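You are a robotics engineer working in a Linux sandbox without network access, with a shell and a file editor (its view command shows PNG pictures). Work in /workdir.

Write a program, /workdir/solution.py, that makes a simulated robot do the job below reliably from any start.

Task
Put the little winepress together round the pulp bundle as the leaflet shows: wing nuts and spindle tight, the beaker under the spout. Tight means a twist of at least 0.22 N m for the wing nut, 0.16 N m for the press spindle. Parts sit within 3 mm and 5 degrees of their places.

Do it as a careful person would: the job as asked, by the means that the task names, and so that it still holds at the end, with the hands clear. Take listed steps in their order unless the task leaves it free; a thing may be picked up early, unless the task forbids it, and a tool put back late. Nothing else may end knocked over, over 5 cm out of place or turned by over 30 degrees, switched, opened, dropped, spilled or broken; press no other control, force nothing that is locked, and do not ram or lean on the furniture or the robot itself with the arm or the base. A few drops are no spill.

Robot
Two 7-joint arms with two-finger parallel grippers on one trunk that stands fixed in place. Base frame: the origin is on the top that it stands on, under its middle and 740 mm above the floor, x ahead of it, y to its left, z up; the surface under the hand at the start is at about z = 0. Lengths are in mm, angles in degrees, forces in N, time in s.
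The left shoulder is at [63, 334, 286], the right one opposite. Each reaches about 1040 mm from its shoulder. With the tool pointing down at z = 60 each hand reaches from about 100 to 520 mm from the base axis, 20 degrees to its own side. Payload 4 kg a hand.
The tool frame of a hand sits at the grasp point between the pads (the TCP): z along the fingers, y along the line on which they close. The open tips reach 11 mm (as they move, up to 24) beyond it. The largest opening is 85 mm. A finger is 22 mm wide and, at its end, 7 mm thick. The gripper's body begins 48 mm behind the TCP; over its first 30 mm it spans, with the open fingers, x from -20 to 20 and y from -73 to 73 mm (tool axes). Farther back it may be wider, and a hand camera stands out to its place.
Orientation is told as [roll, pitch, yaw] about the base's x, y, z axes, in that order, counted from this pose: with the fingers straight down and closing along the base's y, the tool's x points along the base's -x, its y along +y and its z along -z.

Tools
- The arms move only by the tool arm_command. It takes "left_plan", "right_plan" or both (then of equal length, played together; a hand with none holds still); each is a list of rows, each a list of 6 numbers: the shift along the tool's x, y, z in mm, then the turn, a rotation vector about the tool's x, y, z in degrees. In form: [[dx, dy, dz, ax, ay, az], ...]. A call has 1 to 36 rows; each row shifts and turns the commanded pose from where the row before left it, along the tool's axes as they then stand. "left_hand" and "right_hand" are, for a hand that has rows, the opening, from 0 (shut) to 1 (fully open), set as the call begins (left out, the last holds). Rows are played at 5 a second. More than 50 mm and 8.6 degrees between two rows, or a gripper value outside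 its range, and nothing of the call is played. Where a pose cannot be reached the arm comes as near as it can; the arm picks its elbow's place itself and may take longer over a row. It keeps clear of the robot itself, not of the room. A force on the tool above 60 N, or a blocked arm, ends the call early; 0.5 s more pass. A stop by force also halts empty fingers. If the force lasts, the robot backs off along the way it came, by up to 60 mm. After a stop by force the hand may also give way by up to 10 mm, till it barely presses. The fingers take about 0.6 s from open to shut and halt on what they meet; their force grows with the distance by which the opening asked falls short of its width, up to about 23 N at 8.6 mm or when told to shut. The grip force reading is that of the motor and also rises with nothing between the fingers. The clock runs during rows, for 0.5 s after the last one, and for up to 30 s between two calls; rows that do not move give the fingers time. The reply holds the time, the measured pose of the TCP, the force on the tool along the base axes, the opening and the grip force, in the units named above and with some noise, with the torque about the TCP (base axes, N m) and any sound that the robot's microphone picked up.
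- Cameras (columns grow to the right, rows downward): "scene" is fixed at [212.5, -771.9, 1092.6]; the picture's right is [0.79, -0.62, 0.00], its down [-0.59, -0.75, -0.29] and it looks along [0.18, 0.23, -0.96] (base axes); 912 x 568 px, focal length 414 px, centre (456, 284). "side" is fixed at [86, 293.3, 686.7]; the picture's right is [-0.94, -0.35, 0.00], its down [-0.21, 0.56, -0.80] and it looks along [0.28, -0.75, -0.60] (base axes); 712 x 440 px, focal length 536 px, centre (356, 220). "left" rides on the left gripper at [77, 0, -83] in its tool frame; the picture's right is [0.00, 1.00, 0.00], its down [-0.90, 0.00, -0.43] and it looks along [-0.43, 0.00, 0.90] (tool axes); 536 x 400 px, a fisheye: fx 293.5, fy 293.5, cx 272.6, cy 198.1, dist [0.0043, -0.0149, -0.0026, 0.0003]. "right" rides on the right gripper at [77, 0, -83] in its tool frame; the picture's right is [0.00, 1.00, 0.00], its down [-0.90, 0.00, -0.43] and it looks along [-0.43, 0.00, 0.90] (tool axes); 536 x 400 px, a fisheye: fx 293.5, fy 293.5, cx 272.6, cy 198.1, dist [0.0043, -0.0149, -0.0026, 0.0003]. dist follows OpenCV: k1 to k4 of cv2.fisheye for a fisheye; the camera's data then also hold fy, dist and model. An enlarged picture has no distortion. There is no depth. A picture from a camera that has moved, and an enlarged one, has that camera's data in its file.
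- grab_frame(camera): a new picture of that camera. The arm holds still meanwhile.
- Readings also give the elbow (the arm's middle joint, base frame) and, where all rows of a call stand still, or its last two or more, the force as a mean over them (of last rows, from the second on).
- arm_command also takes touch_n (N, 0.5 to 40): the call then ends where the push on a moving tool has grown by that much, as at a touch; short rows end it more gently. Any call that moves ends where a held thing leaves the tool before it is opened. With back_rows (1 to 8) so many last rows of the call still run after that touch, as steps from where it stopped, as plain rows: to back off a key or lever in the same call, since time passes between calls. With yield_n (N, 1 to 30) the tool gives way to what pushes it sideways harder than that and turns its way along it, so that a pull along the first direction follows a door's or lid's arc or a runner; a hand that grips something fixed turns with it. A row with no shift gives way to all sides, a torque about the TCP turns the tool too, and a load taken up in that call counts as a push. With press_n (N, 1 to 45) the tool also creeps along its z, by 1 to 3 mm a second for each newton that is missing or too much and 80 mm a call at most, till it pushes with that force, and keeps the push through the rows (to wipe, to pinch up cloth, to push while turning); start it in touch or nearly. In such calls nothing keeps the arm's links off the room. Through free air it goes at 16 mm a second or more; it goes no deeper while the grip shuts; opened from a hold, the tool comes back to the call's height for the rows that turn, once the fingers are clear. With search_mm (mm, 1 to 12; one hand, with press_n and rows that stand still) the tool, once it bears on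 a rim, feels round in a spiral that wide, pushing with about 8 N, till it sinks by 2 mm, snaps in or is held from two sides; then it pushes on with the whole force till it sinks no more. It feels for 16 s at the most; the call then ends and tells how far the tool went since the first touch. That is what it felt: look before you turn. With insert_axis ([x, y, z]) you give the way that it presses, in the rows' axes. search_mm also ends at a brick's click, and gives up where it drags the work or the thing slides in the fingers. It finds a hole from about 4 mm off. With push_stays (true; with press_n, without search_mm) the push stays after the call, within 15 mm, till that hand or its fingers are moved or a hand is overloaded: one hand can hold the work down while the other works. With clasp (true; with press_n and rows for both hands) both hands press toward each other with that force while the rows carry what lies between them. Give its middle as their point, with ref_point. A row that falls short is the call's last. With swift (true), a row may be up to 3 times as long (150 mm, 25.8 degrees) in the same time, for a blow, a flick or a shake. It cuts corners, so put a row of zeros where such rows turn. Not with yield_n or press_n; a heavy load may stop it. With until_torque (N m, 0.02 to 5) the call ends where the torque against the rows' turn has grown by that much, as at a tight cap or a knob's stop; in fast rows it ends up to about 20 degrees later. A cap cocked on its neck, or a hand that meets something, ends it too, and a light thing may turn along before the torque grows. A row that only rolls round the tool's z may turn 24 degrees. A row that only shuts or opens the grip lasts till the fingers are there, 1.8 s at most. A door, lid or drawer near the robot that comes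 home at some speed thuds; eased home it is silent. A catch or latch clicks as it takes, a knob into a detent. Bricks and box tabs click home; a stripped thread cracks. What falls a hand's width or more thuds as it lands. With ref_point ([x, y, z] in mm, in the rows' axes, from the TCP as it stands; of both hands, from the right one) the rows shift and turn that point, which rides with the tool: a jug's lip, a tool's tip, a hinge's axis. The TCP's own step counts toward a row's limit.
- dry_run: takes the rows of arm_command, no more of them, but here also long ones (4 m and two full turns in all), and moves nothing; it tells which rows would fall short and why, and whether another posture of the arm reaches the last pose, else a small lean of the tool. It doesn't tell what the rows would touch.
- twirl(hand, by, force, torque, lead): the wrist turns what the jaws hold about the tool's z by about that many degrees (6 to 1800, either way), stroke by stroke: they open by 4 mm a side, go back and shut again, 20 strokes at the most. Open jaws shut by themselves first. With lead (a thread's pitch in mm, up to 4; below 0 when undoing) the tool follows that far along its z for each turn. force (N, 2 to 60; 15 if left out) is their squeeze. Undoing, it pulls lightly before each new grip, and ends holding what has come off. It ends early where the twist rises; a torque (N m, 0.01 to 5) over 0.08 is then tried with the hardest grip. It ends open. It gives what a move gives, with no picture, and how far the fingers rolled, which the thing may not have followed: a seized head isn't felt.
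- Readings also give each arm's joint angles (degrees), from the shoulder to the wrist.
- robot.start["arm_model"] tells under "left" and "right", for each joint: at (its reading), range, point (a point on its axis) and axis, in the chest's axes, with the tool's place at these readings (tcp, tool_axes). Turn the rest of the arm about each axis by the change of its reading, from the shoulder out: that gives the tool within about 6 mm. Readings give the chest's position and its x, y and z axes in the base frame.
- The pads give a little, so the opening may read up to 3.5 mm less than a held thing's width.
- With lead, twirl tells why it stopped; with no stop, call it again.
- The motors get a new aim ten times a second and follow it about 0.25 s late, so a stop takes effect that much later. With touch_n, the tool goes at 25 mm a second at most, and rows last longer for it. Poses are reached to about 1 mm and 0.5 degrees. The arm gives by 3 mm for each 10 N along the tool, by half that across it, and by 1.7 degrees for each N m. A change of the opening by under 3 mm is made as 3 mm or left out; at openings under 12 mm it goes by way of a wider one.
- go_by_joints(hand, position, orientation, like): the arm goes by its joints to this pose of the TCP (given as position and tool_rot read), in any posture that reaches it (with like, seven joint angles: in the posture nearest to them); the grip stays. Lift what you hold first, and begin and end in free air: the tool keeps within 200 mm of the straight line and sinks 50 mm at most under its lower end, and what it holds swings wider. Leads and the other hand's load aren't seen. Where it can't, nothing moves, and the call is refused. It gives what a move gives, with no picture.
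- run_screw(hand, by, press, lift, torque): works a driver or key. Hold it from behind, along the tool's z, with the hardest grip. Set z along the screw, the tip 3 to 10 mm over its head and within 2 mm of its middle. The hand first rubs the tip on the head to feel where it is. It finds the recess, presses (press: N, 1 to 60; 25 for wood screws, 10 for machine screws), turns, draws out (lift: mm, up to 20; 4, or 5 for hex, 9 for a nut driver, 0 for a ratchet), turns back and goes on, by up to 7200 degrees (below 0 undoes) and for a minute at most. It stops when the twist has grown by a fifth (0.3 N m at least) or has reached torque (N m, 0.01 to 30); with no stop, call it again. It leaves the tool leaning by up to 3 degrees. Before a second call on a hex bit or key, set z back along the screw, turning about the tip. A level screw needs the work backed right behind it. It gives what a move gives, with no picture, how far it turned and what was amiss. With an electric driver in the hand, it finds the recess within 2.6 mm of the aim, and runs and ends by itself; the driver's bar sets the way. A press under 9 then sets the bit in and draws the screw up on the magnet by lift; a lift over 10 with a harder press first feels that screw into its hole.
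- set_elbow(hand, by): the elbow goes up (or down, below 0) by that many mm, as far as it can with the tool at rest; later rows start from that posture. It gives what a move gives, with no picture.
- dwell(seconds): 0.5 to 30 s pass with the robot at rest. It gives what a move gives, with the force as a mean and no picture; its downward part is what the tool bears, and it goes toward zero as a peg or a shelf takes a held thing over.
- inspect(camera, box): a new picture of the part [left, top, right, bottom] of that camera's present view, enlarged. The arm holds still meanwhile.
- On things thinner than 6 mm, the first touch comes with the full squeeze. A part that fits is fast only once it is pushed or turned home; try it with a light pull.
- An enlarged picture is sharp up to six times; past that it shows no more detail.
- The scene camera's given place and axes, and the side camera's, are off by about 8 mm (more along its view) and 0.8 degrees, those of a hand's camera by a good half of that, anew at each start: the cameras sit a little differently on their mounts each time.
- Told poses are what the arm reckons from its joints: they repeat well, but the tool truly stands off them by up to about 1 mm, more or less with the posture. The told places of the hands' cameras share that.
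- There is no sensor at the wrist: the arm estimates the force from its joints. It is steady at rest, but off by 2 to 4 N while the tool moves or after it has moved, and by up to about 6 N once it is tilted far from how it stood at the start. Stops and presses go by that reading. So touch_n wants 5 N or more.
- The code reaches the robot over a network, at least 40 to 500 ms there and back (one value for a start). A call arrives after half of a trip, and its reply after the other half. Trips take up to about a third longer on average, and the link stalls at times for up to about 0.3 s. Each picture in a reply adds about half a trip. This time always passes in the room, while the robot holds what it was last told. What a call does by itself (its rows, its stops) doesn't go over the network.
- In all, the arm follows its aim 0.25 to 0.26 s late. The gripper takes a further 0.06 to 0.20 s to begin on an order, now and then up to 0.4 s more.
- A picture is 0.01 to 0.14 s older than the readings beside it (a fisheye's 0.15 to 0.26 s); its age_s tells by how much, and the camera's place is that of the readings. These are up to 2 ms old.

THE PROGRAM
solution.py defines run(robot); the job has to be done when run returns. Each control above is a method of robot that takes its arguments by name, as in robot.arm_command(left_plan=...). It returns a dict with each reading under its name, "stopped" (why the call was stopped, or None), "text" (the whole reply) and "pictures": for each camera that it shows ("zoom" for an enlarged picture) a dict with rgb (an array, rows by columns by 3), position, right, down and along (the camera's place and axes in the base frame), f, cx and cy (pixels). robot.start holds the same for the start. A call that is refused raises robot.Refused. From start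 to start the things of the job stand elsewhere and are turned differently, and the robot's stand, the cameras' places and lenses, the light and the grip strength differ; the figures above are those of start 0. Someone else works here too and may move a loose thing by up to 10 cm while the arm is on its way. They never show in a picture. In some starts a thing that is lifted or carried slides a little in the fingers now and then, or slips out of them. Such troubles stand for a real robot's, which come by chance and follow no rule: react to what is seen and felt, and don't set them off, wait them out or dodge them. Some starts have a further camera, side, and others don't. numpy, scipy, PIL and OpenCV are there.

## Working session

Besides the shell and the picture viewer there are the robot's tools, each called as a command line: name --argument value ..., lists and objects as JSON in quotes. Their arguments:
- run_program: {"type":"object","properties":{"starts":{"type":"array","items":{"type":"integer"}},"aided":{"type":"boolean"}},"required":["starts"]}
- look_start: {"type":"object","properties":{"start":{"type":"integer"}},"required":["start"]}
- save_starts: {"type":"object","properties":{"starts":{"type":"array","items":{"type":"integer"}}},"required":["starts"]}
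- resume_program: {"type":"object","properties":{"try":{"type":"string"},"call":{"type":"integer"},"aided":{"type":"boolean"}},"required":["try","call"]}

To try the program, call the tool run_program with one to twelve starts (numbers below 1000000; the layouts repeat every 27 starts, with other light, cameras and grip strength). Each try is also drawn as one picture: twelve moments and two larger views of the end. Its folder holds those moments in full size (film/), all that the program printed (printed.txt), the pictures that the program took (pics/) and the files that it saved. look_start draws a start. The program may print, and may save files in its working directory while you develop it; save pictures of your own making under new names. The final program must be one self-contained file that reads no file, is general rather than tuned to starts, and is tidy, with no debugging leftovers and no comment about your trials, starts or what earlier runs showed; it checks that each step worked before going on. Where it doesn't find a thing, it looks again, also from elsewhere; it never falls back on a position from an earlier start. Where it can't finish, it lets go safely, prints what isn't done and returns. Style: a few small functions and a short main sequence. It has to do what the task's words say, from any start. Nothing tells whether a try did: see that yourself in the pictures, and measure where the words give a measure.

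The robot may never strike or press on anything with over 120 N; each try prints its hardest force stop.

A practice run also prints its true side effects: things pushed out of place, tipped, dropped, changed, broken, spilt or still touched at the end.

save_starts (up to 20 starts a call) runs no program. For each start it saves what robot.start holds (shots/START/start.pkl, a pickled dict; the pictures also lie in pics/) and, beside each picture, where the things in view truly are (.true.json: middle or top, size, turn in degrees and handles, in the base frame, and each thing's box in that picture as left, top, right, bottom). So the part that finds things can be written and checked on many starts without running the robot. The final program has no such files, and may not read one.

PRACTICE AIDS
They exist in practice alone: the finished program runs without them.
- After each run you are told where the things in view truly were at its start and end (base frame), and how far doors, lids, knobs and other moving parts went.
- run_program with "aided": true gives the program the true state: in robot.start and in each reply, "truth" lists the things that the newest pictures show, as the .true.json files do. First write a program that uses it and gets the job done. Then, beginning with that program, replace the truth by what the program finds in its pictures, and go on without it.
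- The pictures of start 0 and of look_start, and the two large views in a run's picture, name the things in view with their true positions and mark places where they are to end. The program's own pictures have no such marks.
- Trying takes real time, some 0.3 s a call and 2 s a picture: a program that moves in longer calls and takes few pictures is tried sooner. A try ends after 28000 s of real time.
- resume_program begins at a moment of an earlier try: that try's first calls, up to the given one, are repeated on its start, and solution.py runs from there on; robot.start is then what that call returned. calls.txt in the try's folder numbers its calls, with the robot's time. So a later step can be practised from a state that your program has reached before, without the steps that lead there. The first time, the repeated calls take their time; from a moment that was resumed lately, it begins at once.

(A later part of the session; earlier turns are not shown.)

```bash
cd /workdir; cat t5.py; wc -l src/*; cat src/55_grips.py
```

```text
exec(open('dv.py').read())
import sys,types
_LOG[0]=open('/dev/null','w')
def mock(run,tag):
    st=pickle.load(open(f'runs/{run}/state_{tag}.pkl','rb')); View.error,View.mount=st[1],st[2]
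    b=Bench.__new__(Bench); b.parts=[]; b.held=None; b.hand=types.SimpleNamespace(aim=pose(350,-450,300,90)@DOWN)
    for n,X,d,o,s in st[0]:
        p=Part(KINDS[n],X); p.done=d; p.homes=[] if o is None else o if isinstance(o,list) else [o]; b.parts.append(p)
    return b
def jobof(i):
    k=dict(STEPS[i][1].keywords); n,seats,every=k.pop('name'),k.pop('seats'),k.pop('every')
    return n,Job(np.concatenate([spun(s,every) for s in seats]),**k)
if __name__=='__main__':
  for d in sorted(glob.glob('runs/026_start*')):
    run=d[5:]; out=[]
    for i,tag in ((6,'beam0'),(8,'tightnut1'),(10,'tightspindle0')):
        if not os.path.exists(f'{d}/state_{tag}.pkl'): continue
        b=mock(run,tag); n,job=jobof(i)
        for p in b.all(n):
            t=time.time(); g=plan(b,p,job)
            if g is None: out.append(f'{n}:NONE'); continue
            end=g.job.frame(b)@g.seat@inv(p.X)@g.T
            s=f'{n}:{"D" if g.job is job else "S%.0f"%tilt(g.seat)} {g.cost:.1f} l{180-tilt(g.T):.0f}/{180-tilt(end):.0f} {time.time()-t:.0f}s'
            if n=='beaker':
                p.X=b.base.X@g.seat@pose(2,2); g2=plan(b,p,job); s+=f' w{g.width} re:'+('None' if g2 is None else f'{g2.cost:.1f}')
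            out.append(s)
    print(run[-2:],' | '.join(out))
   67 src/10_geometry.py
  171 src/20_shapes.py
  180 src/30_vision.py
  154 src/35_parts.py
  207 src/40_motion.py
  213 src/50_bench.py
  119 src/55_grips.py
  241 src/60_work.py
   16 src/dev.py
 1368 total


# ---------------------------------------------------------------- choosing grips

CLEARANCE = 13  # by so much the fingers open wider than a part, to take it and to let it go
HOVER = 55  # the hand looks at a part from this far above its grip
FREE_SPOTS = [placed(pose(*SHOULDER[:2], yaw=swing), np.array([[r, 0, 0]]))[0]
              for r in (400, 330, 470) for swing in (-45, -70, -20, 20, 45, 70)]

Grip = namedtuple('Grip', 'cost T width job seat')  # a tool pose, and the seat of the job that it is good for


class Job:
    """The poses in which a part may end; it is lowered into them from rise above.

    They ride with the press unless they are on_table. The part may be let go from drop above them,
    or where it stops within depth of them, and has to sit no more than within to their side.
    """

    def __init__(self, seats, rise, depth, within=3, drop=0, on_table=False):
        self.seats, self.rise, self.depth, self.within = np.array(seats), rise, depth, within
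        self.drop, self.on_table = drop, on_table

    def frame(self, bench):
        return np.eye(4) if self.on_table else bench.base.X


def spun(X, by):
    return np.array([X @ pose(yaw=yaw) for yaw in range(0, 360, by)])


def grips(kind, pinches, X):
    """The tool poses from which a part at X can be pinched, each with the width to expect."""
    slender = np.ptp(kind.shape.skin, axis=0).argmax() == 2
    for frame, width, depth, most in pinches:
        C = X @ frame
        for side, lean in product((1, -1) if abs(C[2, 1]) < 0.45 else (), range(-most, most + 1, 5)):
            level = pose(*C[:3, 3], bearing(side * C[:3, 1]) - 90)
            sin, cos = abs(np.sin(np.radians(lean))), np.cos(np.radians(lean))
            x = min(0.15 * abs(lean), 11 - depth * sin)  # towards the lower corner of the leaning pad
            z = finger_reach(width) - (depth - (11 - x) * sin) / cos
            T = level @ pose(pitch=lean) @ DOWN @ pose(x * np.sign(lean), 0, -z)
            sight = (C - T @ View.mount)[:3, 3]
            if not slender or abs(sight @ X[:3, 2]) < 0.95 * norm(sight):  # seen end on, its tilt would not show
                yield T, width


def effort(T, room, width, aside, rise):
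    """How awkward it is to work at tool poses T and to get away from them; infinite where it can't be done."""
    cost = strain(T) + 0.5 * strain(aside @ raised(T, rise)) + ((180 - tilt(T)) / 45) ** 2
    cost[tilt(T) < 112] = np.inf
    points, fine = np.vstack([gripper(round(w)).skin for w in (width, width + CLEARANCE)]), np.isfinite(cost)
    tips, body, T = points[points[:, 2] > -12], points[points[:, 2] <= -12], T[fine]
    barred = (room.hits(raised(T, 8), tips) | room.hits(raised(T, -3), body)
              | room.hits(aside @ raised(T, HOVER - 3), gripper(85).skin))
    cost[fine] += np.where(barred, np.inf, room.hits(T, body[body[:, 2] < -45], wide=True))
    return cost


def easiest_seat(bench, job, hold, width, room):
    """The cost of the easiest seat of a job for a part that is held like that, and that seat."""
    goals = raised(job.frame(bench) @ job.seats, job.drop)
    costs = effort(goals @ inv(hold), room, width, bench.aside(goals[0]), job.rise)
    costs += abs(joints(goals @ inv(hold))[6]) / 300
    return costs.min(), job.seats[costs.argmin()]


def best_grip(bench, part, X, job, room):
    """The easiest grip that takes a part from X to a seat of the job; grips tried before count as harder."""
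    kind, best = part.kind, Grip(np.inf, None, None, job, None)
    options = list(grips(kind, kind.pinches + kind.weak * job.on_table, X))
    for width in dict.fromkeys(width for _, width in options):
        T = np.array([T for T, w in options if w == width])
        cost = effort(T, room, width, bench.aside(X), HOVER) + norm(gap(bench.hand.aim, T)[:, 3:], axis=1) / 300
        cost += sum(norm(gap(failed, T)[:, 3:], axis=1) < 12 for failed in part.tried)
        for i in np.argsort(cost):
            if cost[i] < best.cost:
                more, seat = easiest_seat(bench, job, inv(T[i]) @ X, width, room)
                best = min(best, Grip(cost[i] + more, T[i], width, job, seat), key=lambda grip: grip.cost)
        if best.cost < np.inf:
            break
    return best


def stops(bench, part, room):
    """Where a part can be set down to be gripped anew: first upright, then as it rests by itself."""
    def homes(*names):
        return [X for name in names for other in bench.all(name) for X in other.homes]

    def on_table(rest):
        spots = [part.centre] + [X[:3, 3] for X in homes('hoop', 'follower', 'beam')] + FREE_SPOTS
        poses = [pose(*spot[:2], 0, yaw) @ rest for spot in spots for yaw in range(0, 360, 30)]
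        free = [X for X in poses if not room.hits(raised(X, 16), skin, wide=True)]
        return Job(free[:48], 25, 8, drop=2, on_table=True)

    skin = part.kind.shape.skin
    if part.kind.name == 'stave':
        pockets = [X for home in homes('stave') for X in spun(home, 180) if tilt(X) < 10]
        upright = Job([X for X in pockets if not room.hits(raised(X, 35), skin)], 35, 10, on_table=True)
    elif part.kind.name == 'spindle':
        upright = Job(spun(bench.all('block')[0].X @ IN_BLOCK[0], 30), 45, 14, on_table=True)
    else:
        upright = on_table(pose())
    return [stop for stop in (upright, on_table(next(part.kind.stances()))) if len(stop.seats)]


def plan(bench, part, job):
    """The grip for the job itself, or else for a stop at which to grip anew; None if there is neither."""
    room = Room(bench.things(part))
    grip = best_grip(bench, part, part.X, job, room)
    for stop in stops(bench, part, room) if grip.T is None else ():
        costs = np.array([best_grip(bench, part, X, job, room).cost for X in stop.seats])
        if np.isfinite(costs).any():
            stop.seats = stop.seats[costs < costs.min() + 0.7]
            grip = best_grip(bench, part, part.X, stop, room)
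        if grip.T is not None:
            break
    log('grip', part.kind.name, 'direct' if grip.job is job else 'stop', round(grip.cost, 2), None if grip.T is None else show(grip.T @ DOWN), grip.width)  #dev
    return None if grip.T is None else grip
```

```bash
cd /workdir; kill -- -$(cat /tmp/bash_jobs.1000/dccfa4dd1387/pid); sleep 1; cat src/40_motion.py
```

```text
# ---------------------------------------------------------------- the arm

SHOULDER = np.array([60, -330, 286])
UPPER_ARM, FOREARM, HAND = 421, 314, 310
MAP_CORNER, MAP_CELL, MAP_SIZE = np.array([-200, -1200]), 2, (900, 600)


def joints(T):
    """The joint angles (7 x ...) at which the arm reaches tool poses T with its elbow up."""
    def turn(a, b, axis):
        return np.arctan2((np.cross(a, b) * axis).sum(-1), (a * b).sum(-1))

    way = T[..., :3, 2]
    wrist = T[..., :3, 3] - HAND * way - SHOULDER
    span = norm(wrist, axis=-1)
    swing = np.arctan2(wrist[..., 1], wrist[..., 0])
    elbow = np.arccos(np.clip((span ** 2 - UPPER_ARM ** 2 - FOREARM ** 2) / (2 * UPPER_ARM * FOREARM), -1, 1))
    lift = np.arccos(wrist[..., 2] / span) - np.arctan2(FOREARM * np.sin(elbow), UPPER_ARM + FOREARM * np.cos(elbow))
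    out = np.sin(lift + elbow)
    forearm = np.stack([out * np.cos(swing), out * np.sin(swing), np.cos(lift + elbow)], -1)
    across = np.stack([-np.sin(swing), np.cos(swing), 0 * swing], -1)
    hinge = np.cross(forearm, way)
    bend = np.arctan2(norm(hinge, axis=-1), (forearm * way).sum(-1))
    return np.degrees([swing, lift, 0 * swing, elbow, turn(across, hinge, -forearm), bend,
                       turn(hinge, -T[..., :3, 1], -way)])


def strain(T):
    """How awkward tool poses are for the arm: infinite out of reach, 0 in easy reach."""
    swing, _, _, elbow, twist, bend, spin = joints(T)
    slack = np.array([(143.5 - elbow) / 10, (elbow - 10) / 25, (113 - bend) / 15, (bend - 12) / 15,
                      (150 - abs(twist)) / 50, (165 - abs(spin)) / 50, (150 - abs(swing)) / 30])
    return np.where(slack.min(0) > 0, (np.clip(1 - slack, 0, 1) ** 2).sum(0), np.inf)


def line(A, B, mm=45, degrees=8):
    """Poses after A on the straight way to B."""
    d = gap(A, B)
    count = int(max(norm(d[:3]) / mm, norm(d[3:]) / degrees)) + 1
    return A @ step(np.outer(np.arange(1, count + 1) / count, d))


def through(corners, mm):
    return np.concatenate([line(A, B, mm) for A, B in zip(corners, corners[1:])])


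def way_out(T, aside, first, rise):
    """The corners of a way from T: up by first, to the side by the shift aside, and on up to rise."""
    return [T, raised(T, first), aside @ raised(T, first), aside @ raised(T, rise)]


def to_polar(T):
    """A tool pose as radius and bearing from the shoulder, height, lean about x and y, and yaw."""
    offset, axis = T[:3, 3] - SHOULDER, np.cross([0, 0, -1], T[:3, 2])
    lean = axis / (norm(axis) + 1e-9) * (180 - tilt(T))
    yaw = bearing((inv(step([0, 0, 0, *lean])) @ T @ DOWN)[:3, 0])
    return np.array([norm(offset[:2]), bearing(offset), T[2, 3], lean[0], lean[1], yaw])


def from_polar(p):
    r, swing, z, lean_x, lean_y, yaw = np.transpose(p)
    x, y, o = SHOULDER[0] + r * np.cos(np.radians(swing)), SHOULDER[1] + r * np.sin(np.radians(swing)), 0 * r
    return step(np.stack([x, y, z, lean_x, lean_y, o], -1)) @ step(np.stack([o, o, o, o, o, yaw], -1)) @ DOWN


def overhead(p, height, lean):
    """Polar pose p lifted to height, with that share of its lean, and drawn into easy reach."""
    p = np.array([p[0], p[1], max(p[2], height), p[3] * lean, p[4] * lean, p[5]])
    radii = p[0] + np.array(sorted(range(-250, 251, 10), key=abs))
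    elbows = joints(from_polar([[r, *p[1:]] for r in radii]))[3]
    p[0] = radii[np.argmax((elbows > 22) & (elbows < 141) & (radii > 130))]
    return p


def routes(A, B):
    """Ways from A to B: up, round the shoulder and down again."""
    a, b = to_polar(A), to_polar(B)
    for height, lean, wrap in product((0, 160, 230, 290, 350, 400), (1, 0), (0, 360, -360)):
        end = b + [0, 0, 0, 0, 0, wrap]
        if abs(end[5] - a[5]) > 400:
            continue
        corners, path = [a, overhead(a, height, lean), overhead(end, height, lean), end], [A[None]]
        for p, q in zip(corners, corners[1:]):
            fine = from_polar(np.linspace(p, q, 9))
            d = gap(fine[:-1], fine[1:])
            count = int(np.ceil(8 * max(norm(d[:, :3], axis=1).max() / 45, norm(d[:, 3:], axis=1).max() / 8.2) - 0.01))
            path += [from_polar(np.linspace(p, q, count + 1))] * (count > 0)
        yield np.concatenate(path)


class Room:
    """How high things stand on the table, as a map with a close margin and one with a wide one."""

    def __init__(self, things):
        heights = np.zeros(MAP_SIZE, np.float32)
        solids = [placed(X, solid) for shape, X in things for solid in shape.solids]
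        for solid in sorted(solids, key=lambda s: s[:, 2].max()):
            cells = np.round((solid[:, :2] - MAP_CORNER) / MAP_CELL).astype(np.int32)
            cv2.fillConvexPoly(heights, cv2.convexHull(cells), float(solid[:, 2].max()))
        self.close, self.wide = (cv2.dilate(heights, cv2.getStructuringElement(cv2.MORPH_ELLIPSE, (n, n))) + above
                                 for n, above in ((3, 1), (17, 14)))

    def height(self, points, wide=False):
        cells = np.round((points[..., :2] - MAP_CORNER) / MAP_CELL).astype(int)
        cells = np.clip(cells, 0, np.array(MAP_SIZE[::-1]) - 1)
        return (self.wide if wide else self.close)[cells[..., 1], cells[..., 0]]

    def hits(self, T, points, wide=False):
        """Whether the points, carried to each of the poses T, would touch anything."""
        at = placed(T, points)
        return (at[..., 2] < self.height(at, wide)).any(-1)

    def cost(self, path, points):
        """The length of a path, with more for close passes; infinite if it is barred."""
        if np.isinf(strain(path[2:])).any() or (abs(np.diff(joints(path[2:])[[4, 6]])) > 60).any():
            return np.inf
        fine = (path[:-1, None] @ step(gap(path[:-1], path[1:])[:, None] * [[0], [1 / 3], [2 / 3]])).reshape(-1, 4, 4)
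        clear_of_ends = np.minimum(*(norm(gap(end, fine), axis=1) for end in path[[0, -1]]))
        if self.hits(fine[clear_of_ends > 12], points).any():
            return np.inf
        return len(path) + 3 * self.hits(fine[clear_of_ends > 40], points, wide=True).sum()


class Hand:
    """The right hand: where it is, where it was sent, and its moves."""

    def __init__(self, robot):
        self.robot = robot
        self.read(robot.start)
        self.aim = self.at

    def read(self, reply):
        roll, pitch, yaw = reply['right_tool_rot']
        self.at = pose(*reply['right_position'], yaw, pitch, roll) @ DOWN
        self.width, self.twist = reply['right_grip_width'], reply['right_torque'][2]
        self.reply = reply  #dev
        return reply['stopped']

    def rows(self, path):
        """The rows that lead through the poses of path, rounded as the arm takes them, and where they end."""
        rows, T = [], self.aim
        for goal in path:
            row = gap(T, goal)
            rows.append(row[:3].round(1).tolist() + row[3:].round(2).tolist())
            T = T @ step(rows[-1])
        return rows, T

    def play(self, path, width=None, **options):
        """Run through the poses of path. Returns why the move was stopped, or None."""
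        if width is not None:
            options['right_hand'] = width / 85
        for first in range(0, len(path), 36):
            start, part = self.aim, path[first:first + 36]
            rows, end = self.rows(part)
            stopped = self.read(self.robot.arm_command(right_plan=rows, **options))
            self.aim = end
            trace(self, len(part), options)  #dev
            if stopped and 'measured one' not in stopped:
                fine = np.concatenate([line(A, B, 0.2, 0.2) for A, B in zip([start, *part], part)])
                self.aim = fine[norm(gap(self.at, fine), axis=1).argmin()]
            if 'measured one' in (stopped or '') or norm(gap(self.aim, self.at)) > 4:
                self.aim = self.at
            if stopped:
                return stopped
        return None

    def move(self, goal, mm=45, wait=0, **options):
        """Go straight to goal, by mm in each row, and stay for wait rows."""
        return self.play([*line(self.aim, goal, mm), *[goal] * wait], **options)

    def roll(self, angle, pace, sink=0, wait=0, **options):
        """After wait rows, turn clockwise about the tool's axis by pace in each row, and sink along it."""
        shares = [0] * wait + [*np.linspace(0, 1, int(abs(angle) / pace) + 2)[1:]]
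        return self.play([self.aim @ pose(z=sink * share, yaw=angle * share) for share in shares], **options)

    def toward(self, goal):
        """The aim that brings the hand to a goal near by, given how it now stands off its aim."""
        return self.aim @ inv(self.at) @ goal

    def grip(self, width):
        self.play([self.aim], width)
        return self.width

    def feel(self):
        """Bear down on a rim and feel round for the hole."""
        self.play([self.aim], press_n=8, search_mm=6, insert_axis=(-self.aim[2, :3]).tolist())
        log('FEEL', self.reply['text'].split('\n')[-1], '|', self.reply['stopped'])  #dev
        self.aim = self.at

    def can_follow(self, path):
        every = len(path) // 36 + 1
        reply = self.robot.dry_run(right_plan=self.rows(path[::-1][::every][::-1])[0])
        if 'fall short' in reply['text']: log('  dry run:', reply['text'][:300])  #dev
        return 'fall short' not in reply['text']

    def go_by_joints(self, goal):
        """Go to goal, in free air, and end with the elbow up."""
        turn = Rotation.from_matrix((goal @ DOWN)[:3, :3]).as_euler('xyz', degrees=True)
        try:
            stopped = self.read(self.robot.go_by_joints(
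                hand='right', position=goal[:3, 3].tolist(), orientation=turn.tolist(), like=joints(goal).tolist()))
        except self.robot.Refused as error:
            raise Failed(error)
        self.aim = self.at if stopped else goal
        trace(self, 0, 'joints')  #dev
```

```bash
cd /workdir; cat src/10_geometry.py src/20_shapes.py
```

```text
"""Put the little winepress together with the right arm, guided by its hand camera.

Parts are found by matching their edges to pictures. Poses are 4 x 4 matrices; lengths are
in mm and angles in degrees. A part's origin is the middle of its underside.
"""
from collections import namedtuple
from contextlib import suppress
from functools import lru_cache, partial
from itertools import product

import cv2
import numpy as np
from scipy.optimize import least_squares
from scipy.spatial import ConvexHull
from scipy.spatial.transform import Rotation

norm = np.linalg.norm
inv = np.linalg.inv


class Failed(Exception):
    """A step did not work; the message says what went wrong."""


# ---------------------------------------------------------------- geometry

def pose(x=0, y=0, z=0, yaw=0, pitch=0, roll=0):
    T = np.eye(4)
    T[:3, :3] = Rotation.from_euler('xyz', [roll, pitch, yaw], degrees=True).as_matrix()
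    T[:3, 3] = x, y, z
    return T


def step(rows):
    """The poses that rows of a shift and a rotation vector stand for."""
    rows = np.asarray(rows, float)
    T = np.zeros(rows.shape[:-1] + (4, 4))
    turns = Rotation.from_rotvec(np.radians(rows[..., 3:]).reshape(-1, 3)).as_matrix()
    T[..., :3, :3] = turns.reshape(rows.shape[:-1] + (3, 3))
    T[..., :3, 3], T[..., 3, 3] = rows[..., :3], 1
    return T


def gap(A, B):
    """The shift and the rotation vector that lead from A to B, in the axes of A."""
    D = inv(A) @ B
    turn = Rotation.from_matrix(D[..., :3, :3]).as_rotvec()
    return np.concatenate([D[..., :3, 3], np.degrees(turn)], -1)


def placed(T, points):
    return points @ np.swapaxes(T[..., :3, :3], -1, -2) + T[..., None, :3, 3]


def raised(T, by):
    return pose(z=by) @ T


def bearing(v):
    return np.degrees(np.arctan2(v[..., 1], v[..., 0]))


def tilt(T):
    return np.degrees(np.arccos(np.clip(T[..., 2, 2], -1, 1)))


DOWN = pose(pitch=180)


# ---------------------------------------------------------------- shapes

def circle(r, z, x=0, y=0, start=0, end=360, corners=48):
    a = np.radians(np.linspace(start, end, corners + 1))
    return np.column_stack([x + r * np.cos(a), y + r * np.sin(a), np.full_like(a, z)])


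def rod(r, z0, z1, x=0, y=0):
    return np.vstack([circle(r, z, x, y, corners=int(np.clip(r, 16, 32)))[1:] for z in (z0, z1)])


def box(xs, ys, zs):
    return np.array(list(product(xs, ys, zs)), float)


def wall(r0, r1, z0, z1):
    """A ring, as convex pieces."""
    return [np.vstack([circle(r, z, 0, 0, a, a + 30, 2) for r in (r0, r1) for z in (z0, z1)])
            for a in range(0, 360, 30)]


def dots(line, spacing):
    """Points spread along a line, each followed by the line's direction there."""
    line = np.asarray(line, float)
    pieces = np.diff(line, axis=0)
    lengths = norm(pieces, axis=1)
    ends = np.cumsum(lengths)
    count = max(1, round(ends[-1] / spacing))
    along = (np.arange(count) + 0.5) / count * ends[-1]
    i = np.searchsorted(ends, along)
    ways = pieces[i] / lengths[i, None]
    return np.hstack([line[i + 1] - ways * (ends[i] - along)[:, None], ways])


def creases(solid, spacing):
    """Dots on the edges of a convex solid, each followed by the two planes that meet there."""
    hull = ConvexHull(solid)
    planes = hull.equations
    return np.array([[*dot, *planes[i], *planes[j]]
                     for i, near in enumerate(hull.neighbors) for k, j in enumerate(near)
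                     if j > i and planes[i, :3] @ planes[j, :3] < 0.9999
                     for dot in dots(solid[np.delete(hull.simplices[i], k)], spacing)])


class Shape:
    """Convex solids whose outlines show, further lines that show, and solids that only add bulk."""

    def __init__(self, outlined, lines=(), bulk=(), spacing=3):
        self.solids = [*outlined, *bulk]
        self.creases = np.vstack([np.zeros((0, 14))] + [creases(solid, spacing) for solid in outlined])
        self.marks = np.vstack([np.zeros((0, 6))] + [dots(line, spacing) for line in lines])
        skin = np.vstack(self.solids + [creases(solid, 12)[:, :3] for solid in self.solids])
        self.skin = skin[np.unique(np.round(skin / 5), axis=0, return_index=True)[1]]
        faces = [np.unique(ConvexHull(solid).equations.round(3), axis=0) for solid in self.solids]
        self.faces = np.array([np.resize(f, (max(map(len, faces)), 4)) for f in faces])

    def outline(self, eye):
        """The points at which an eye may see an edge, and the edges' directions."""
        facing = self.creases[:, 6:].reshape(-1, 2, 4) @ [*eye, 1] > 0
        edges = np.vstack([self.marks, self.creases[facing[:, 0] != facing[:, 1], :6]])
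        return edges[:, :3], edges[:, 3:]

    def hides(self, points, eye, grown):
        """Which points are behind this shape as seen from eye, if it is grown by so much."""
        normals, offsets = self.faces[..., :3], self.faces[..., 3] - grown
        a, b = np.tensordot(points, normals, (1, 2)) + offsets, normals @ eye + offsets
        t = a / (a - b + 1e-9)
        enter, leave = np.where(a > 0, t, 0).max(2), np.where(b > 0, t, 1).min(2)
        return ((enter < leave) & ~((a > 0) & (b > 0)).any(2)).any(1)


class Group:
    """Shapes that move as one, each with its pose in their common frame."""

    def __init__(self, members):
        self.members = members

    def outline(self, eye):
        pieces = [(X, *shape.outline(placed(inv(X), eye[None])[0])) for shape, X in self.members]
        return (np.vstack([placed(X, points) for X, points, _ in pieces]),
                np.vstack([ways @ X[:3, :3].T for X, _, ways in pieces]))

    def hides(self, points, eye, grown):
        return np.any([shape.hides(placed(inv(X), points), placed(inv(X), eye[None])[0], grown)
                       for shape, X in self.members], axis=0)


def finger_reach(width):
    """How far the fingertips stand out beyond the TCP."""
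    return 24.3 - 57 * (1 - np.cos(np.arcsin(width / 114 - 0.099)))


@lru_cache(None)
def gripper(width):
    tip, y = finger_reach(width), width / 2
    solids = [box((-20, 20), (-45, 45), (-106, -50)), box((-56, 0), (-19, 19), (-127, -83)),
              box((0, 78), (-45, 45), (-180, -140)), rod(44, -310, -104),
              np.vstack([box((89, 101), (-15, 15), (-90, -122)), box((30, 80), (-15, 15), (-104, -122))])]
    for s in (-1, 1):
        solids += [np.vstack([box((-11, 11), (s * y, s * (y + 7)), (tip,)),
                              box((-11, 11), (s * y, s * (y + 14)), (tip - 14, tip - 38))]),
                   np.vstack([box((-17, 17), (s * y, s * (y + 26)), (tip - 40,)),
                              box((-19, 19), (s * 5, s * (64 + width / 9)), (-60, -90))])]
    return Shape([], bulk=solids)


def finger_faces(width):
    """The sides of the fingers that face the hand camera."""
    corners = box((11,), width / 2 + np.array([1.1, 6.1]), finger_reach(width) - np.array([3.8, 37.5]))[[0, 1, 3, 2, 0]]
    return Shape([], [corners, corners * (1, -1, 1)], [box((-20, 20), (-45, 45), (-106, -50))], 1)


def press_shape():
    posts = [rod(*sizes, x) for x in (-125, 125) for sizes in ((8, 46, 172), (4, 172, 202))]
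    bulk = [rod(91.8, 50, 70), rod(72, 70, 76), box((-34, 34), (-147, -70), (0, 4)),
            box((-30, 30), (-88, -70), (4, 50)), box((-11, 11), (-111, -88), (53, 66)),
            box((-139, 139), (-17, 17), (18, 46))] + [box((x, x + 24), (-95, 95), (0, 34)) for x in (-137, 113)]
    lines = [circle(r, 70, start=-80, end=260) for r in (87.7, 91.8)]
    lines += [circle(r, 4, 0, -116, 150, 390) for r in (24.5, 27.8)]
    lines += [[(-34, -105, 4), (-34, -147, 4), (34, -147, 4), (34, -105, 4)]]
    for slot, (y, z, half) in product(SLOTS, ((-4.7, 18.3, 16), (4.6, 18.3, 16), (11.1, 20.6, 23))):
        lines.append(placed(slot, box((-half, half), (y,), (z,))))
    return Shape(posts, lines, bulk, 6)


def stave_shape():
    solid = np.vstack([box((-17, 17), (-3, 3), (2.5, 91.5)), box((-15.5, 15.5), (-4.5, 4.5), (2.5, 91.5)),
                       box((-14.5, 14.5), (-2.5, 2.5), (0, 94))])
    return Shape([solid], spacing=2.5)


def beam_shape():
    holes = [circle(r, 18, x) for r, x in ((6, 0), (14.5, 0), (4.5, -125), (4.5, 125))]
    corners = box((-141, 141), (-16.8, 16.8), (0, 18))
    return Shape([corners], [corners[[1, 3, 7, 5, 1]]] + holes * 5)  # only the holes show a shift along it


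def nut_shape():
    corners = (9, 3), (18.8, 5.5), (22.8, 14.5), (20.8, 22.5), (14.2, 22.7), (9, 13)
    wings = [np.array([(s * x, y, z) for x, z in corners for y in (-2.3, 2.3)]) for s in (-1, 1)]
    return Shape([rod(9.55, 0, 13), *wings], [circle(4.3, 0), circle(4.3, 13), circle(9.55, 13)], spacing=1.5)


def spindle_shape():
    bar = np.vstack([box((-x, x), (-y, y), (60.5 - z, 60.5 + z))
                     for x, y, z in ((27.6, 3.8, 5.2), (24.8, 6.6, 5.2), (24.8, 3.8, 8), (26.8, 5.8, 7.2))])
    pilot = np.vstack([rod(2.7, 0, 1), rod(5.2, 3.7, 21)])
    return Shape([bar, pilot, rod(6.7, 21, 49.5), rod(10.9, 49.5, 67.5)], spacing=1.5)


def leaflet_shape():
    sheet = np.array([(149, 210, 257), (0, 210, 0), (0, -210, 0), (149, -210, 257)])
    return Shape([], [sheet], [np.vstack([sheet, box((240,), (-210, 210), (0,))])], 10)


SLOTS = [pose(yaw=40 * k - 160) @ pose(0, 59.5, 58) for k in range(9)]
STUDS = [pose(x, 0, 197.5) for x in (-125, 125)]
UNDER_SPOUT = pose(0, -116, 4)
PRESS, STAVE, BEAM, NUT, SPINDLE = press_shape(), stave_shape(), beam_shape(), nut_shape(), spindle_shape()
BUNDLE = Shape([np.vstack([rod(49.5, 9.5, 25), rod(47.5, 4, 31.5), rod(40, 0, 1)])], [circle(10.2, 55)] * 3,
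               [rod(10.2, 32, 55)])
HOOP = Shape([], [circle(56.2, 19), circle(70.5, 19), circle(70.5, 0)],
             wall(56.2, 70.5, 16, 19) + wall(68, 70.5, 0, 16), 4)
FOLLOWER = Shape([rod(52, 0, 13), rod(20, 13, 42)], [circle(52, 13), circle(13, 45)])
BEAKER = Shape([np.vstack([rod(22.2, 0, 1), rod(24.8, 37, 38)])], [circle(24.8, 38), circle(22, 38)], spacing=2)
BLOCK = Shape([box((-27.7, 27.7), (-27.7, 27.7), (0, 30))], [circle(7.8, 30)])
RACK = Shape([box((-79, 79), (-65, 65), (0, 20))], spacing=5)
LEAFLET = leaflet_shape()
TRUNK = Shape([], bulk=[rod(50, 0, 150), rod(25, 0, 900), rod(55, 0, 330, 60, -330), rod(55, 0, 330, 60, 330)])
```

```bash
cd /workdir; cat src/30_vision.py src/35_parts.py
```

```text
# ---------------------------------------------------------------- pictures

def camera_pose(picture):
    T = np.eye(4)
    T[:3] = np.column_stack([picture[key] for key in ('right', 'down', 'along', 'position')])
    return T


def to_pixels(lens, points):
    """Where points given in the camera's axes show in its picture."""
    xy, depth = points[..., :2], points[..., 2:]
    if lens.get('model') == 'fisheye':
        r = np.hypot(xy[..., :1], xy[..., 1:]) + 1e-9
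        angle = np.minimum(np.arctan2(r, depth), 1.3)
        xy = xy / r * angle * np.polyval([*lens['dist'][::-1], 1], angle ** 2)
    else:
        xy = xy / np.maximum(depth, 1)
    return xy * (lens['f'], lens.get('fy', lens['f'])) + (lens['cx'], lens['cy'])


def sample(image, pixels):
    flat = pixels.reshape(-1, pixels.shape[-2], 2).astype(np.float32)
    values = cv2.remap(image, flat, None, cv2.INTER_LINEAR, borderMode=cv2.BORDER_REPLICATE)
    return values.reshape(pixels.shape[:-1] + image.shape[2:])


def blurred(image, sigma):
    return cv2.GaussianBlur(image, (0, 0), sigma)


def edge_field(image):
    """For each pixel the doubled direction across its edge: a vector of length 1 on a clear one."""
    gx, gy = (cv2.Sobel(blurred(image, 0.7), -1, *d) for d in ((1, 0), (0, 1)))
    energy = (gx ** 2 + gy ** 2).sum(2)
    scale = cv2.dilate(energy, np.ones((3, 3))) + 0.02 + 4 * np.median(energy)
    return np.dstack([(gx ** 2 - gy ** 2).sum(2), (2 * gx * gy).sum(2)]) / scale[..., None]


def doubled(normals):
    x, y = normals.T
    return np.column_stack([x * x - y * y, 2 * x * y])


class View:
    """A picture of the hand camera."""

    mount = np.eye(4)  # the camera on the tool, as told
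    error = np.eye(4)  # how it truly stands off that

    def __init__(self, picture, width, load=()):
        self.lens, self.told = picture, camera_pose(picture)
        self.tool = self.told @ inv(View.mount)
        self.riders = [(gripper(round(width)), self.tool, 1)] + [(shape, self.tool @ X, 3) for shape, X in load]
        self.image = np.log(picture['rgb'].astype(np.float32) + 25)
        self.field = edge_field(self.image)

    @property
    def camera(self):
        return self.told @ View.error

    def pixels(self, X, points):
        return to_pixels(self.lens, placed(inv(self.camera) @ X, points))

    def shows(self, points, things=()):
        """Which points are in the picture, and hidden neither by the gripper nor by things."""
        uv, eye = self.pixels(np.eye(4), points), self.camera[:3, 3]
        free = ((uv > 4) & (uv < np.array(self.image.shape[1::-1]) - 5)).all(1)
        for shape, X, grown in self.riders + [(*thing, -0.4) for thing in things]:
            free[free] = ~shape.hides(placed(inv(X), points[free]), placed(inv(X), eye[None])[0], grown)
        return free

    def edges(self, shape, X, others):
        """The edge points of a shape at X that show, and the normals of the edges in the picture."""
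        points, ways = shape.outline((inv(X) @ self.camera)[:3, 3])
        shown = self.shows(placed(X, points), [(shape, X), *others])
        points, ways = points[shown], ways[shown]
        along = self.pixels(X, points + 0.1 * ways) - self.pixels(X, points)
        return points, along[:, ::-1] * (1, -1) / (norm(along, axis=1, keepdims=True) + 1e-9)

    def offsets(self, uv, normals, reach):
        """How far along their normals the nearest edges lie from uv, and how much each is worth."""
        t = np.arange(-reach - 1.5, reach + 1.6, 0.5)
        at = uv[:, None] + t[:, None] * normals[:, None]
        profile = sum(sample(self.image, at + s * normals[:, None, ::-1] * (1, -1)) for s in (-1.5, 0, 1.5)) / 3
        slope = norm(profile[:, 4:] - profile[:, :-4], axis=2)
        left, mid, right, t = slope[:, :-2], slope[:, 1:-1], slope[:, 2:], t[3:-3]
        peaks = np.where((mid >= left) & (mid > right), mid, 0)
        best = np.arange(len(uv)), (np.sqrt(peaks) * np.exp(-(t / reach) ** 2)).argmax(1)
        offset = t[best[1]] + 0.25 * ((left - right) / np.minimum(left - 2 * mid + right, -1e-6))[best].clip(-1, 1)
        return offset, peaks[best] ** 2 / (peaks[best] ** 2 + 0.004) / (1 + (3 * offset / reach) ** 2)


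def agreement(views, edges, poses, blur=0.7):
    """How well edge points, carried to each of the poses, lie on like edges of the pictures."""
    total = sum((sample(blurred(view.field, blur), view.pixels(poses, points)) * doubled(normals)).sum((-1, -2))
                for view, (points, normals) in zip(views, edges) if len(points))
    return total / max(30, sum(len(points) for points, _ in edges)) + np.zeros(poses.shape[:-2])


def refine(shape, views, others, place, d, spread):
    """Gauss-Newton steps that draw the edges of a shape at place(d) onto those in the pictures."""
    for reach in (4, 3, 2, 2):
        matrix, vector = np.diag(spread ** -2.0), -d / spread ** 2
        poses = place(d + np.vstack([np.zeros(6), 0.05 * np.eye(6)]))
        for view in views:
            points, normals = view.edges(shape, poses[0], others)
            if len(points):
                uv = view.pixels(poses, points)
                offset, weight = view.offsets(uv[0], normals, reach)
                slopes = ((uv[1:] - uv[0]) * normals).sum(2) / 0.05
                matrix += slopes * weight @ slopes.T
                vector += slopes * weight @ offset
        d = d + np.linalg.solve(matrix, vector)
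    return d


def fit(shape, X, views, spread, others=(), pivot=None):
    """The pose near X where a shape matches the pictures best, and how well it does (0 to 1).

    spread tells how far off X may be, along and about the axes of pivot (or its own).
    """
    pivot, spread = X if pivot is None else pivot, np.maximum(spread, 0.01)
    random = np.random.default_rng(0)

    def place(d):
        return pivot @ step(d) @ inv(pivot) @ X

    best = np.zeros((1, 6))
    for share in (1, 0.45, 0.2, 0.1):
        edges = [view.edges(shape, place(best[0]), others) for view in views]
        every = sum(len(points) for points, _ in edges) // 200 + 1
        edges = [(points[::every], normals[::every]) for points, normals in edges]
        view, points = max(zip(views, (points for points, _ in edges)), key=lambda pair: len(pair[1]))
        if len(points) < 4:
            return X, 0
        noise = random.normal(size=(1200, 6)) * spread * share
        scatter = view.pixels(place(best[0] + noise[:50]), points).std(0).mean()
        tries = np.vstack([best, np.resize(best, noise.shape) + noise])
        scores = agreement(views, edges, place(tries), np.clip(scatter / 5, 0.8, 5))
        best = tries[np.argsort(-scores * (1 - 0.008 * ((tries / spread) ** 2).sum(1)))[:30]]
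    X = place(refine(shape, views, others, place, best[0], spread))
    return X, float(agreement(views, [view.edges(shape, X, others) for view in views], X))


def narrowest(fits, good):
    """Of ever wider fits the first that is good; a wider one counts only if it matches clearly better."""
    best = next(fits)
    while best[1] < good and (wider := next(fits, None)):
        best = wider if wider[1] > 1.2 * best[1] else best
    return best


def calibrate(views, press, close_up, fingers):
    """Find how the camera truly sits, from views of the press and one of the fingers; returns the press's pose."""
    def sighting(shape, X, view, spread):
        X, quality = fit(shape, X, [view], spread)
        log('calibration fit', round(quality, 2), gap(view.tool, X) if shape is fingers else ''); keep(view, shape, X, ())  #dev
        points = view.edges(shape, X, ())[0]
        return [(view, points, view.pixels(X, points))] * (quality > 0.4)

    def misfit(d):
        View.error = step(d[:6])
        errors = [view.pixels(view.tool if view is close_up else press @ step(d[6:]), points) - uv
                  for view, points, uv in seen]
        return np.concatenate([error.ravel() / 8 for error in errors] + [d / (5, 5, 5, .6, .6, .6, 10, 10, .3, .1, .1, 5)])

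    press = pose(*press[:2, 3], 0, bearing(press[:3, 0]))
    seen = sum((sighting(PRESS, press, view, (6, 6, 5, 0.7, 0.7, 2)) for view in views), [])
    if len(seen) < 3:
        raise Failed('the pictures do not show the base clearly')
    d = least_squares(misfit, np.zeros(12), loss='soft_l1').x
    log('calibrated', d.round(2).tolist(), round(abs(misfit(d)[:-12]).mean() * 8, 2))  #dev
    close_up.riders = []
    seen += sighting(fingers, close_up.tool, close_up, (0.7, 1, 0.7, 0, 0, 0))
    d = least_squares(misfit, d, loss='soft_l1').x
    log('calibrated', d.round(2).tolist(), round(abs(misfit(d)[:-12]).mean() * 8, 2))  #dev
    View.error = step(d[:6])
    return press @ step(d[6:])


# ---------------------------------------------------------------- the parts, and finding them

class Kind:
    """A kind of part.

    In a close view its edges match at least as well as match. tint is its hue, saturation and
    brightness against the table, each with its scatter, and spots are points that show it. It looks
    the same after a turn by period (0: by any). rests are the ways in which it can lie, give or take
    slack in mm and degrees, and lying it may roll by so much. Each pinch is a frame between the pads
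    with its y along their closing, the width there, how far the fingertips go below it, and how far
    they may lean. The weak pinches only serve to set it down in another way.
    """

    def __init__(self, name, shape, match, tint, spots, period=0, pinches=(), weak=(), rests=(np.eye(4),),
                 slack=0.4, roll=0):
        self.name, self.shape, self.match, self.tint, self.spots = name, shape, match, np.array(tint), np.array(spots)
        self.period, self.pinches, self.weak = period, list(pinches), list(weak)
        self.rests, self.slack, self.roll = rests, slack, roll
        self.middle = (shape.skin.min(0) + shape.skin.max(0)) / 2
        self.radius = norm(shape.skin - self.middle, axis=1).max()

    def centre(self, X):
        return placed(X, self.middle[None])[0]

    def likeness(self, colours):
        """How much colours (logarithms, against the table) look like this kind: 0 to 1."""
        red, green, blue = np.moveaxis(colours, -1, 0)
        hue = np.degrees(np.arctan2(blue - green, red - green))
        offsets = np.stack([(hue - self.tint[0, 0] + 180) % 360 - 180,
                            np.hypot(red - green, blue - green) - self.tint[1, 0],
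                            (red + green + blue) / 3 - self.tint[2, 0]], -1)
        return np.exp(-0.5 * ((offsets / self.tint[:, 1]) ** 2).sum(-1)).astype(np.float32)

    def stances(self):
        """The poses in which such a part can rest with its middle over the origin."""
        for rest in self.rests:
            rest = pose(*-self.centre(rest)[:2]) @ rest
            period = self.period if tilt(rest) < 45 else 360
            for yaw in np.linspace(0, period, int(np.radians(period) * self.radius / 6) + 1, endpoint=False):
                yield pose(yaw=yaw) @ rest

    def fit(self, X, views, others, reach, slack=None):
        """The pose of such a part that lies within about reach of X, and how well it matches."""
        slack, lies = slack or self.slack, tilt(X) > 45
        turn = np.degrees(reach / self.radius) if self.period or lies else 0
        spread = reach, reach, slack, slack, slack + self.roll * lies, turn
        return fit(self.shape, X, views, spread, others, pose(*self.centre(X), bearing(X[:3, 0])))


def all_round(frame, *pinch, by=15, over=180):
    return [(pose(yaw=yaw) @ frame, *pinch) for yaw in range(0, over, by)]


ANY = (0, 1000)
OAK = (-51, 9), (0.44, 0.16), ANY
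KINDS = {kind.name: kind for kind in (
    Kind('base', PRESS, 0.2, ((-12, 10), (0.5, 0.2), ANY), circle(89, 70, corners=12), 360),
    Kind('leaflet', LEAFLET, 0.2, ((-47, 20), (0.14, 0.1), (0.05, 0.4)), box((10,), range(-200, 201, 25), (17,)), 360),
    Kind('rack', RACK, 0.2, OAK, box((-70, -26, 26, 70), (-60, -24, 24, 60), (20,)), 180),
    Kind('block', BLOCK, 0.2, OAK, box((-20, 20), (-20, 20), (30,)), 90),
    Kind('beam', BEAM, 0.38, ((-9, 10), (0.78, 0.25), ANY), box((-135, -90, -40, 40, 90, 135), (-10, 10), (18,)), 180,
         [(pose(z=10), 34, 7, 30)]),
    Kind('hoop', HOOP, 0.35, (ANY, (0.07, 0.15), (0.15, 0.5)), circle(63, 19, corners=12), 0,
         all_round(pose(0, 63, 14), 15, 4, 20, over=360)),
    Kind('follower', FOLLOWER, 0.33, ((-37, 10), (0.41, 0.15), (-0.67, 0.35)), circle(40, 13, corners=12), 0,
         all_round(pose(z=34), 40, 8, 40)),
    Kind('bundle', BUNDLE, 0.18, ((-5, 18), (0.27, 0.12), ANY), circle(32, 32, corners=12), 0,
         all_round(pose(z=47), 20.5, 8, 40), rests=[pose(z=4)], slack=2),
    Kind('stave', STAVE, 0.33, OAK, box((-12, 0, 12), (0,), (10, 47, 84)), 180,
         [(pose(z=84), 9, 10, 45), (pose(z=84, yaw=90), 34, 3.5, 50)], rests=[pose(z=4.5, roll=90)], slack=1),
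    Kind('beaker', BEAKER, 0.26, ((60, 55), (0.08, 0.1), (-0.42, 0.25)), circle(22, 34, corners=12), 0,
         all_round(pose(z=30), 48, 6, 45) + all_round(pose(0, 22.7, 32), 6.5, 6, 30, over=360)),
    Kind('spindle', SPINDLE, 0.22, (ANY, (0.11, 0.12), (-0.95, 0.25)), box((-22, -11, 0, 11, 22), (0,), (60,)), 180,
         [(pose(z=60.5, yaw=90), 56, 8, 50)], rests=[pose(z=11, roll=90)], slack=1.5, roll=3),
    Kind('nut', NUT, 0.25, ((-67, 10), (0.65, 0.25), ANY), [(-17, 0, 14), (0, 0, 6), (17, 0, 14)], 180,
         [(pose(z=6.5), 18.8, 4, 10)], [(pose(z=15.5, yaw=90), 46, 9.3, 45)],
         rests=[pose(z=9.5, roll=90), pose()], slack=1, roll=8),
)}
POCKETS = [pose(x, y, 5) for x in (-52, 0, 52) for y in (-48, 0, 48)]
IN_BLOCK = [pose(z=5, yaw=yaw) for yaw in range(0, 180, 15)]


class Part:
    def __init__(self, kind, X):
        self.kind, self.X = kind, X
        self.seat, self.done = None, False
        self.homes, self.tried = [], []  # where on the table it was taken from; the grips that were tried on it

    @property
    def centre(self):
        return self.kind.centre(self.X)

    @property
    def skin(self):
        return placed(self.X, self.kind.shape.skin)


class Chart:
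    """The table as seen from straight above, put together from several views."""

    cell = 3
    grid = np.stack(np.meshgrid(np.arange(-90, 750, cell), np.arange(-1030, 362, cell), [0.0]), -1)[:, :, 0]

    def __init__(self, views, things):
        self.views, self.things = views, things
        self.layer = lru_cache(None)(self.draw_layer)
        self.table = np.zeros(3)
        self.table = np.median(self.draw_layer(0)[60:-60, 20:-80, 2:].reshape(-1, 3), axis=0)
        bare = blurred((np.ptp(self.layer(0)[..., 2:], axis=2) < 0.18).astype(np.float32), 4) > 0.8
        patches = cv2.findContours(bare.astype(np.uint8), cv2.RETR_EXTERNAL, cv2.CHAIN_APPROX_SIMPLE)[0]
        self.top = cv2.fillConvexPoly(np.zeros(bare.shape), cv2.convexHull(max(patches, key=cv2.contourArea)), 1)

    def draw_layer(self, z):
        """The edge field and the colours in the plane at height z."""
        total, weight = 0, 0
        coarse = self.grid[2::4, 2::4] + (0, 0, z)
        for view in self.views:
            image = sample(blurred(view.image, 0.6), view.pixels(pose(z=z), self.grid)) - self.table.astype(np.float32)
            seen = view.shows(coarse.reshape(-1, 3), self.things).reshape(coarse.shape[:2])
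            seen = seen * (400 / norm(coarse - view.camera[:3, 3], axis=2)) ** 4
            seen = cv2.resize(cv2.erode(seen, np.ones((2, 2))), image.shape[1::-1])[..., None]
            total, weight = total + np.dstack([edge_field(image), image]) * seen, weight + seen
        return (total / (weight + 1e-3)).astype(np.float32)

    def likeness(self, kind, X):
        """How well the colours at a pose suit a kind of part."""
        colours = [sample(self.layer(6 * round(p[2] / 6)), (p[None, :2] - self.grid[0, 0, :2]) / self.cell)[0, 2:]
                   for p in placed(X, kind.spots)]
        return kind.likeness(np.array(colours)).mean()

    def matches(self, kind, room, count):
        """The free places at which the chart looks most like a part of that kind."""
        def at(maps, point):
            x, y = np.round(point[:2] / self.cell).astype(int)
            return np.roll(maps(6 * round(point[2] / 6)), (-y, -x), (0, 1))

        tints = lru_cache(None)(lambda z: kind.likeness(self.layer(z)[..., 2:]))
        edges = lru_cache(None)(lambda z: blurred(self.layer(z)[..., :2], 0.7))
        stances, scores = list(kind.stances()), []
        for X in stances:
            points, ways = kind.shape.outline(placed(inv(X), np.array([[0, 0, 600]]))[0])
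            points, ways = placed(X, points), ways @ X[:3, :3].T
            use = np.flatnonzero((abs(ways[:, 2]) < 0.5) & (points[:, 2] < 105))
            use = use[::len(use) // 40 + 1]
            outline = sum(at(edges, p) @ d for p, d in zip(points[use], -doubled(ways[use, :2]).astype(np.float32)))
            scores.append(outline / len(use) * sum(at(tints, p) for p in placed(X, kind.spots)) / len(kind.spots))
        best, which, found = np.max(scores, 0) * self.top * (room.height(self.grid) < 10), np.argmax(scores, 0), []
        for _ in range(count):
            cell = np.unravel_index(best.argmax(), best.shape)
            found.append(pose(*self.grid[cell]) @ stances[which[cell]])
            cv2.circle(best, (int(cell[1]), int(cell[0])), 6, 0, -1)
        return found
```

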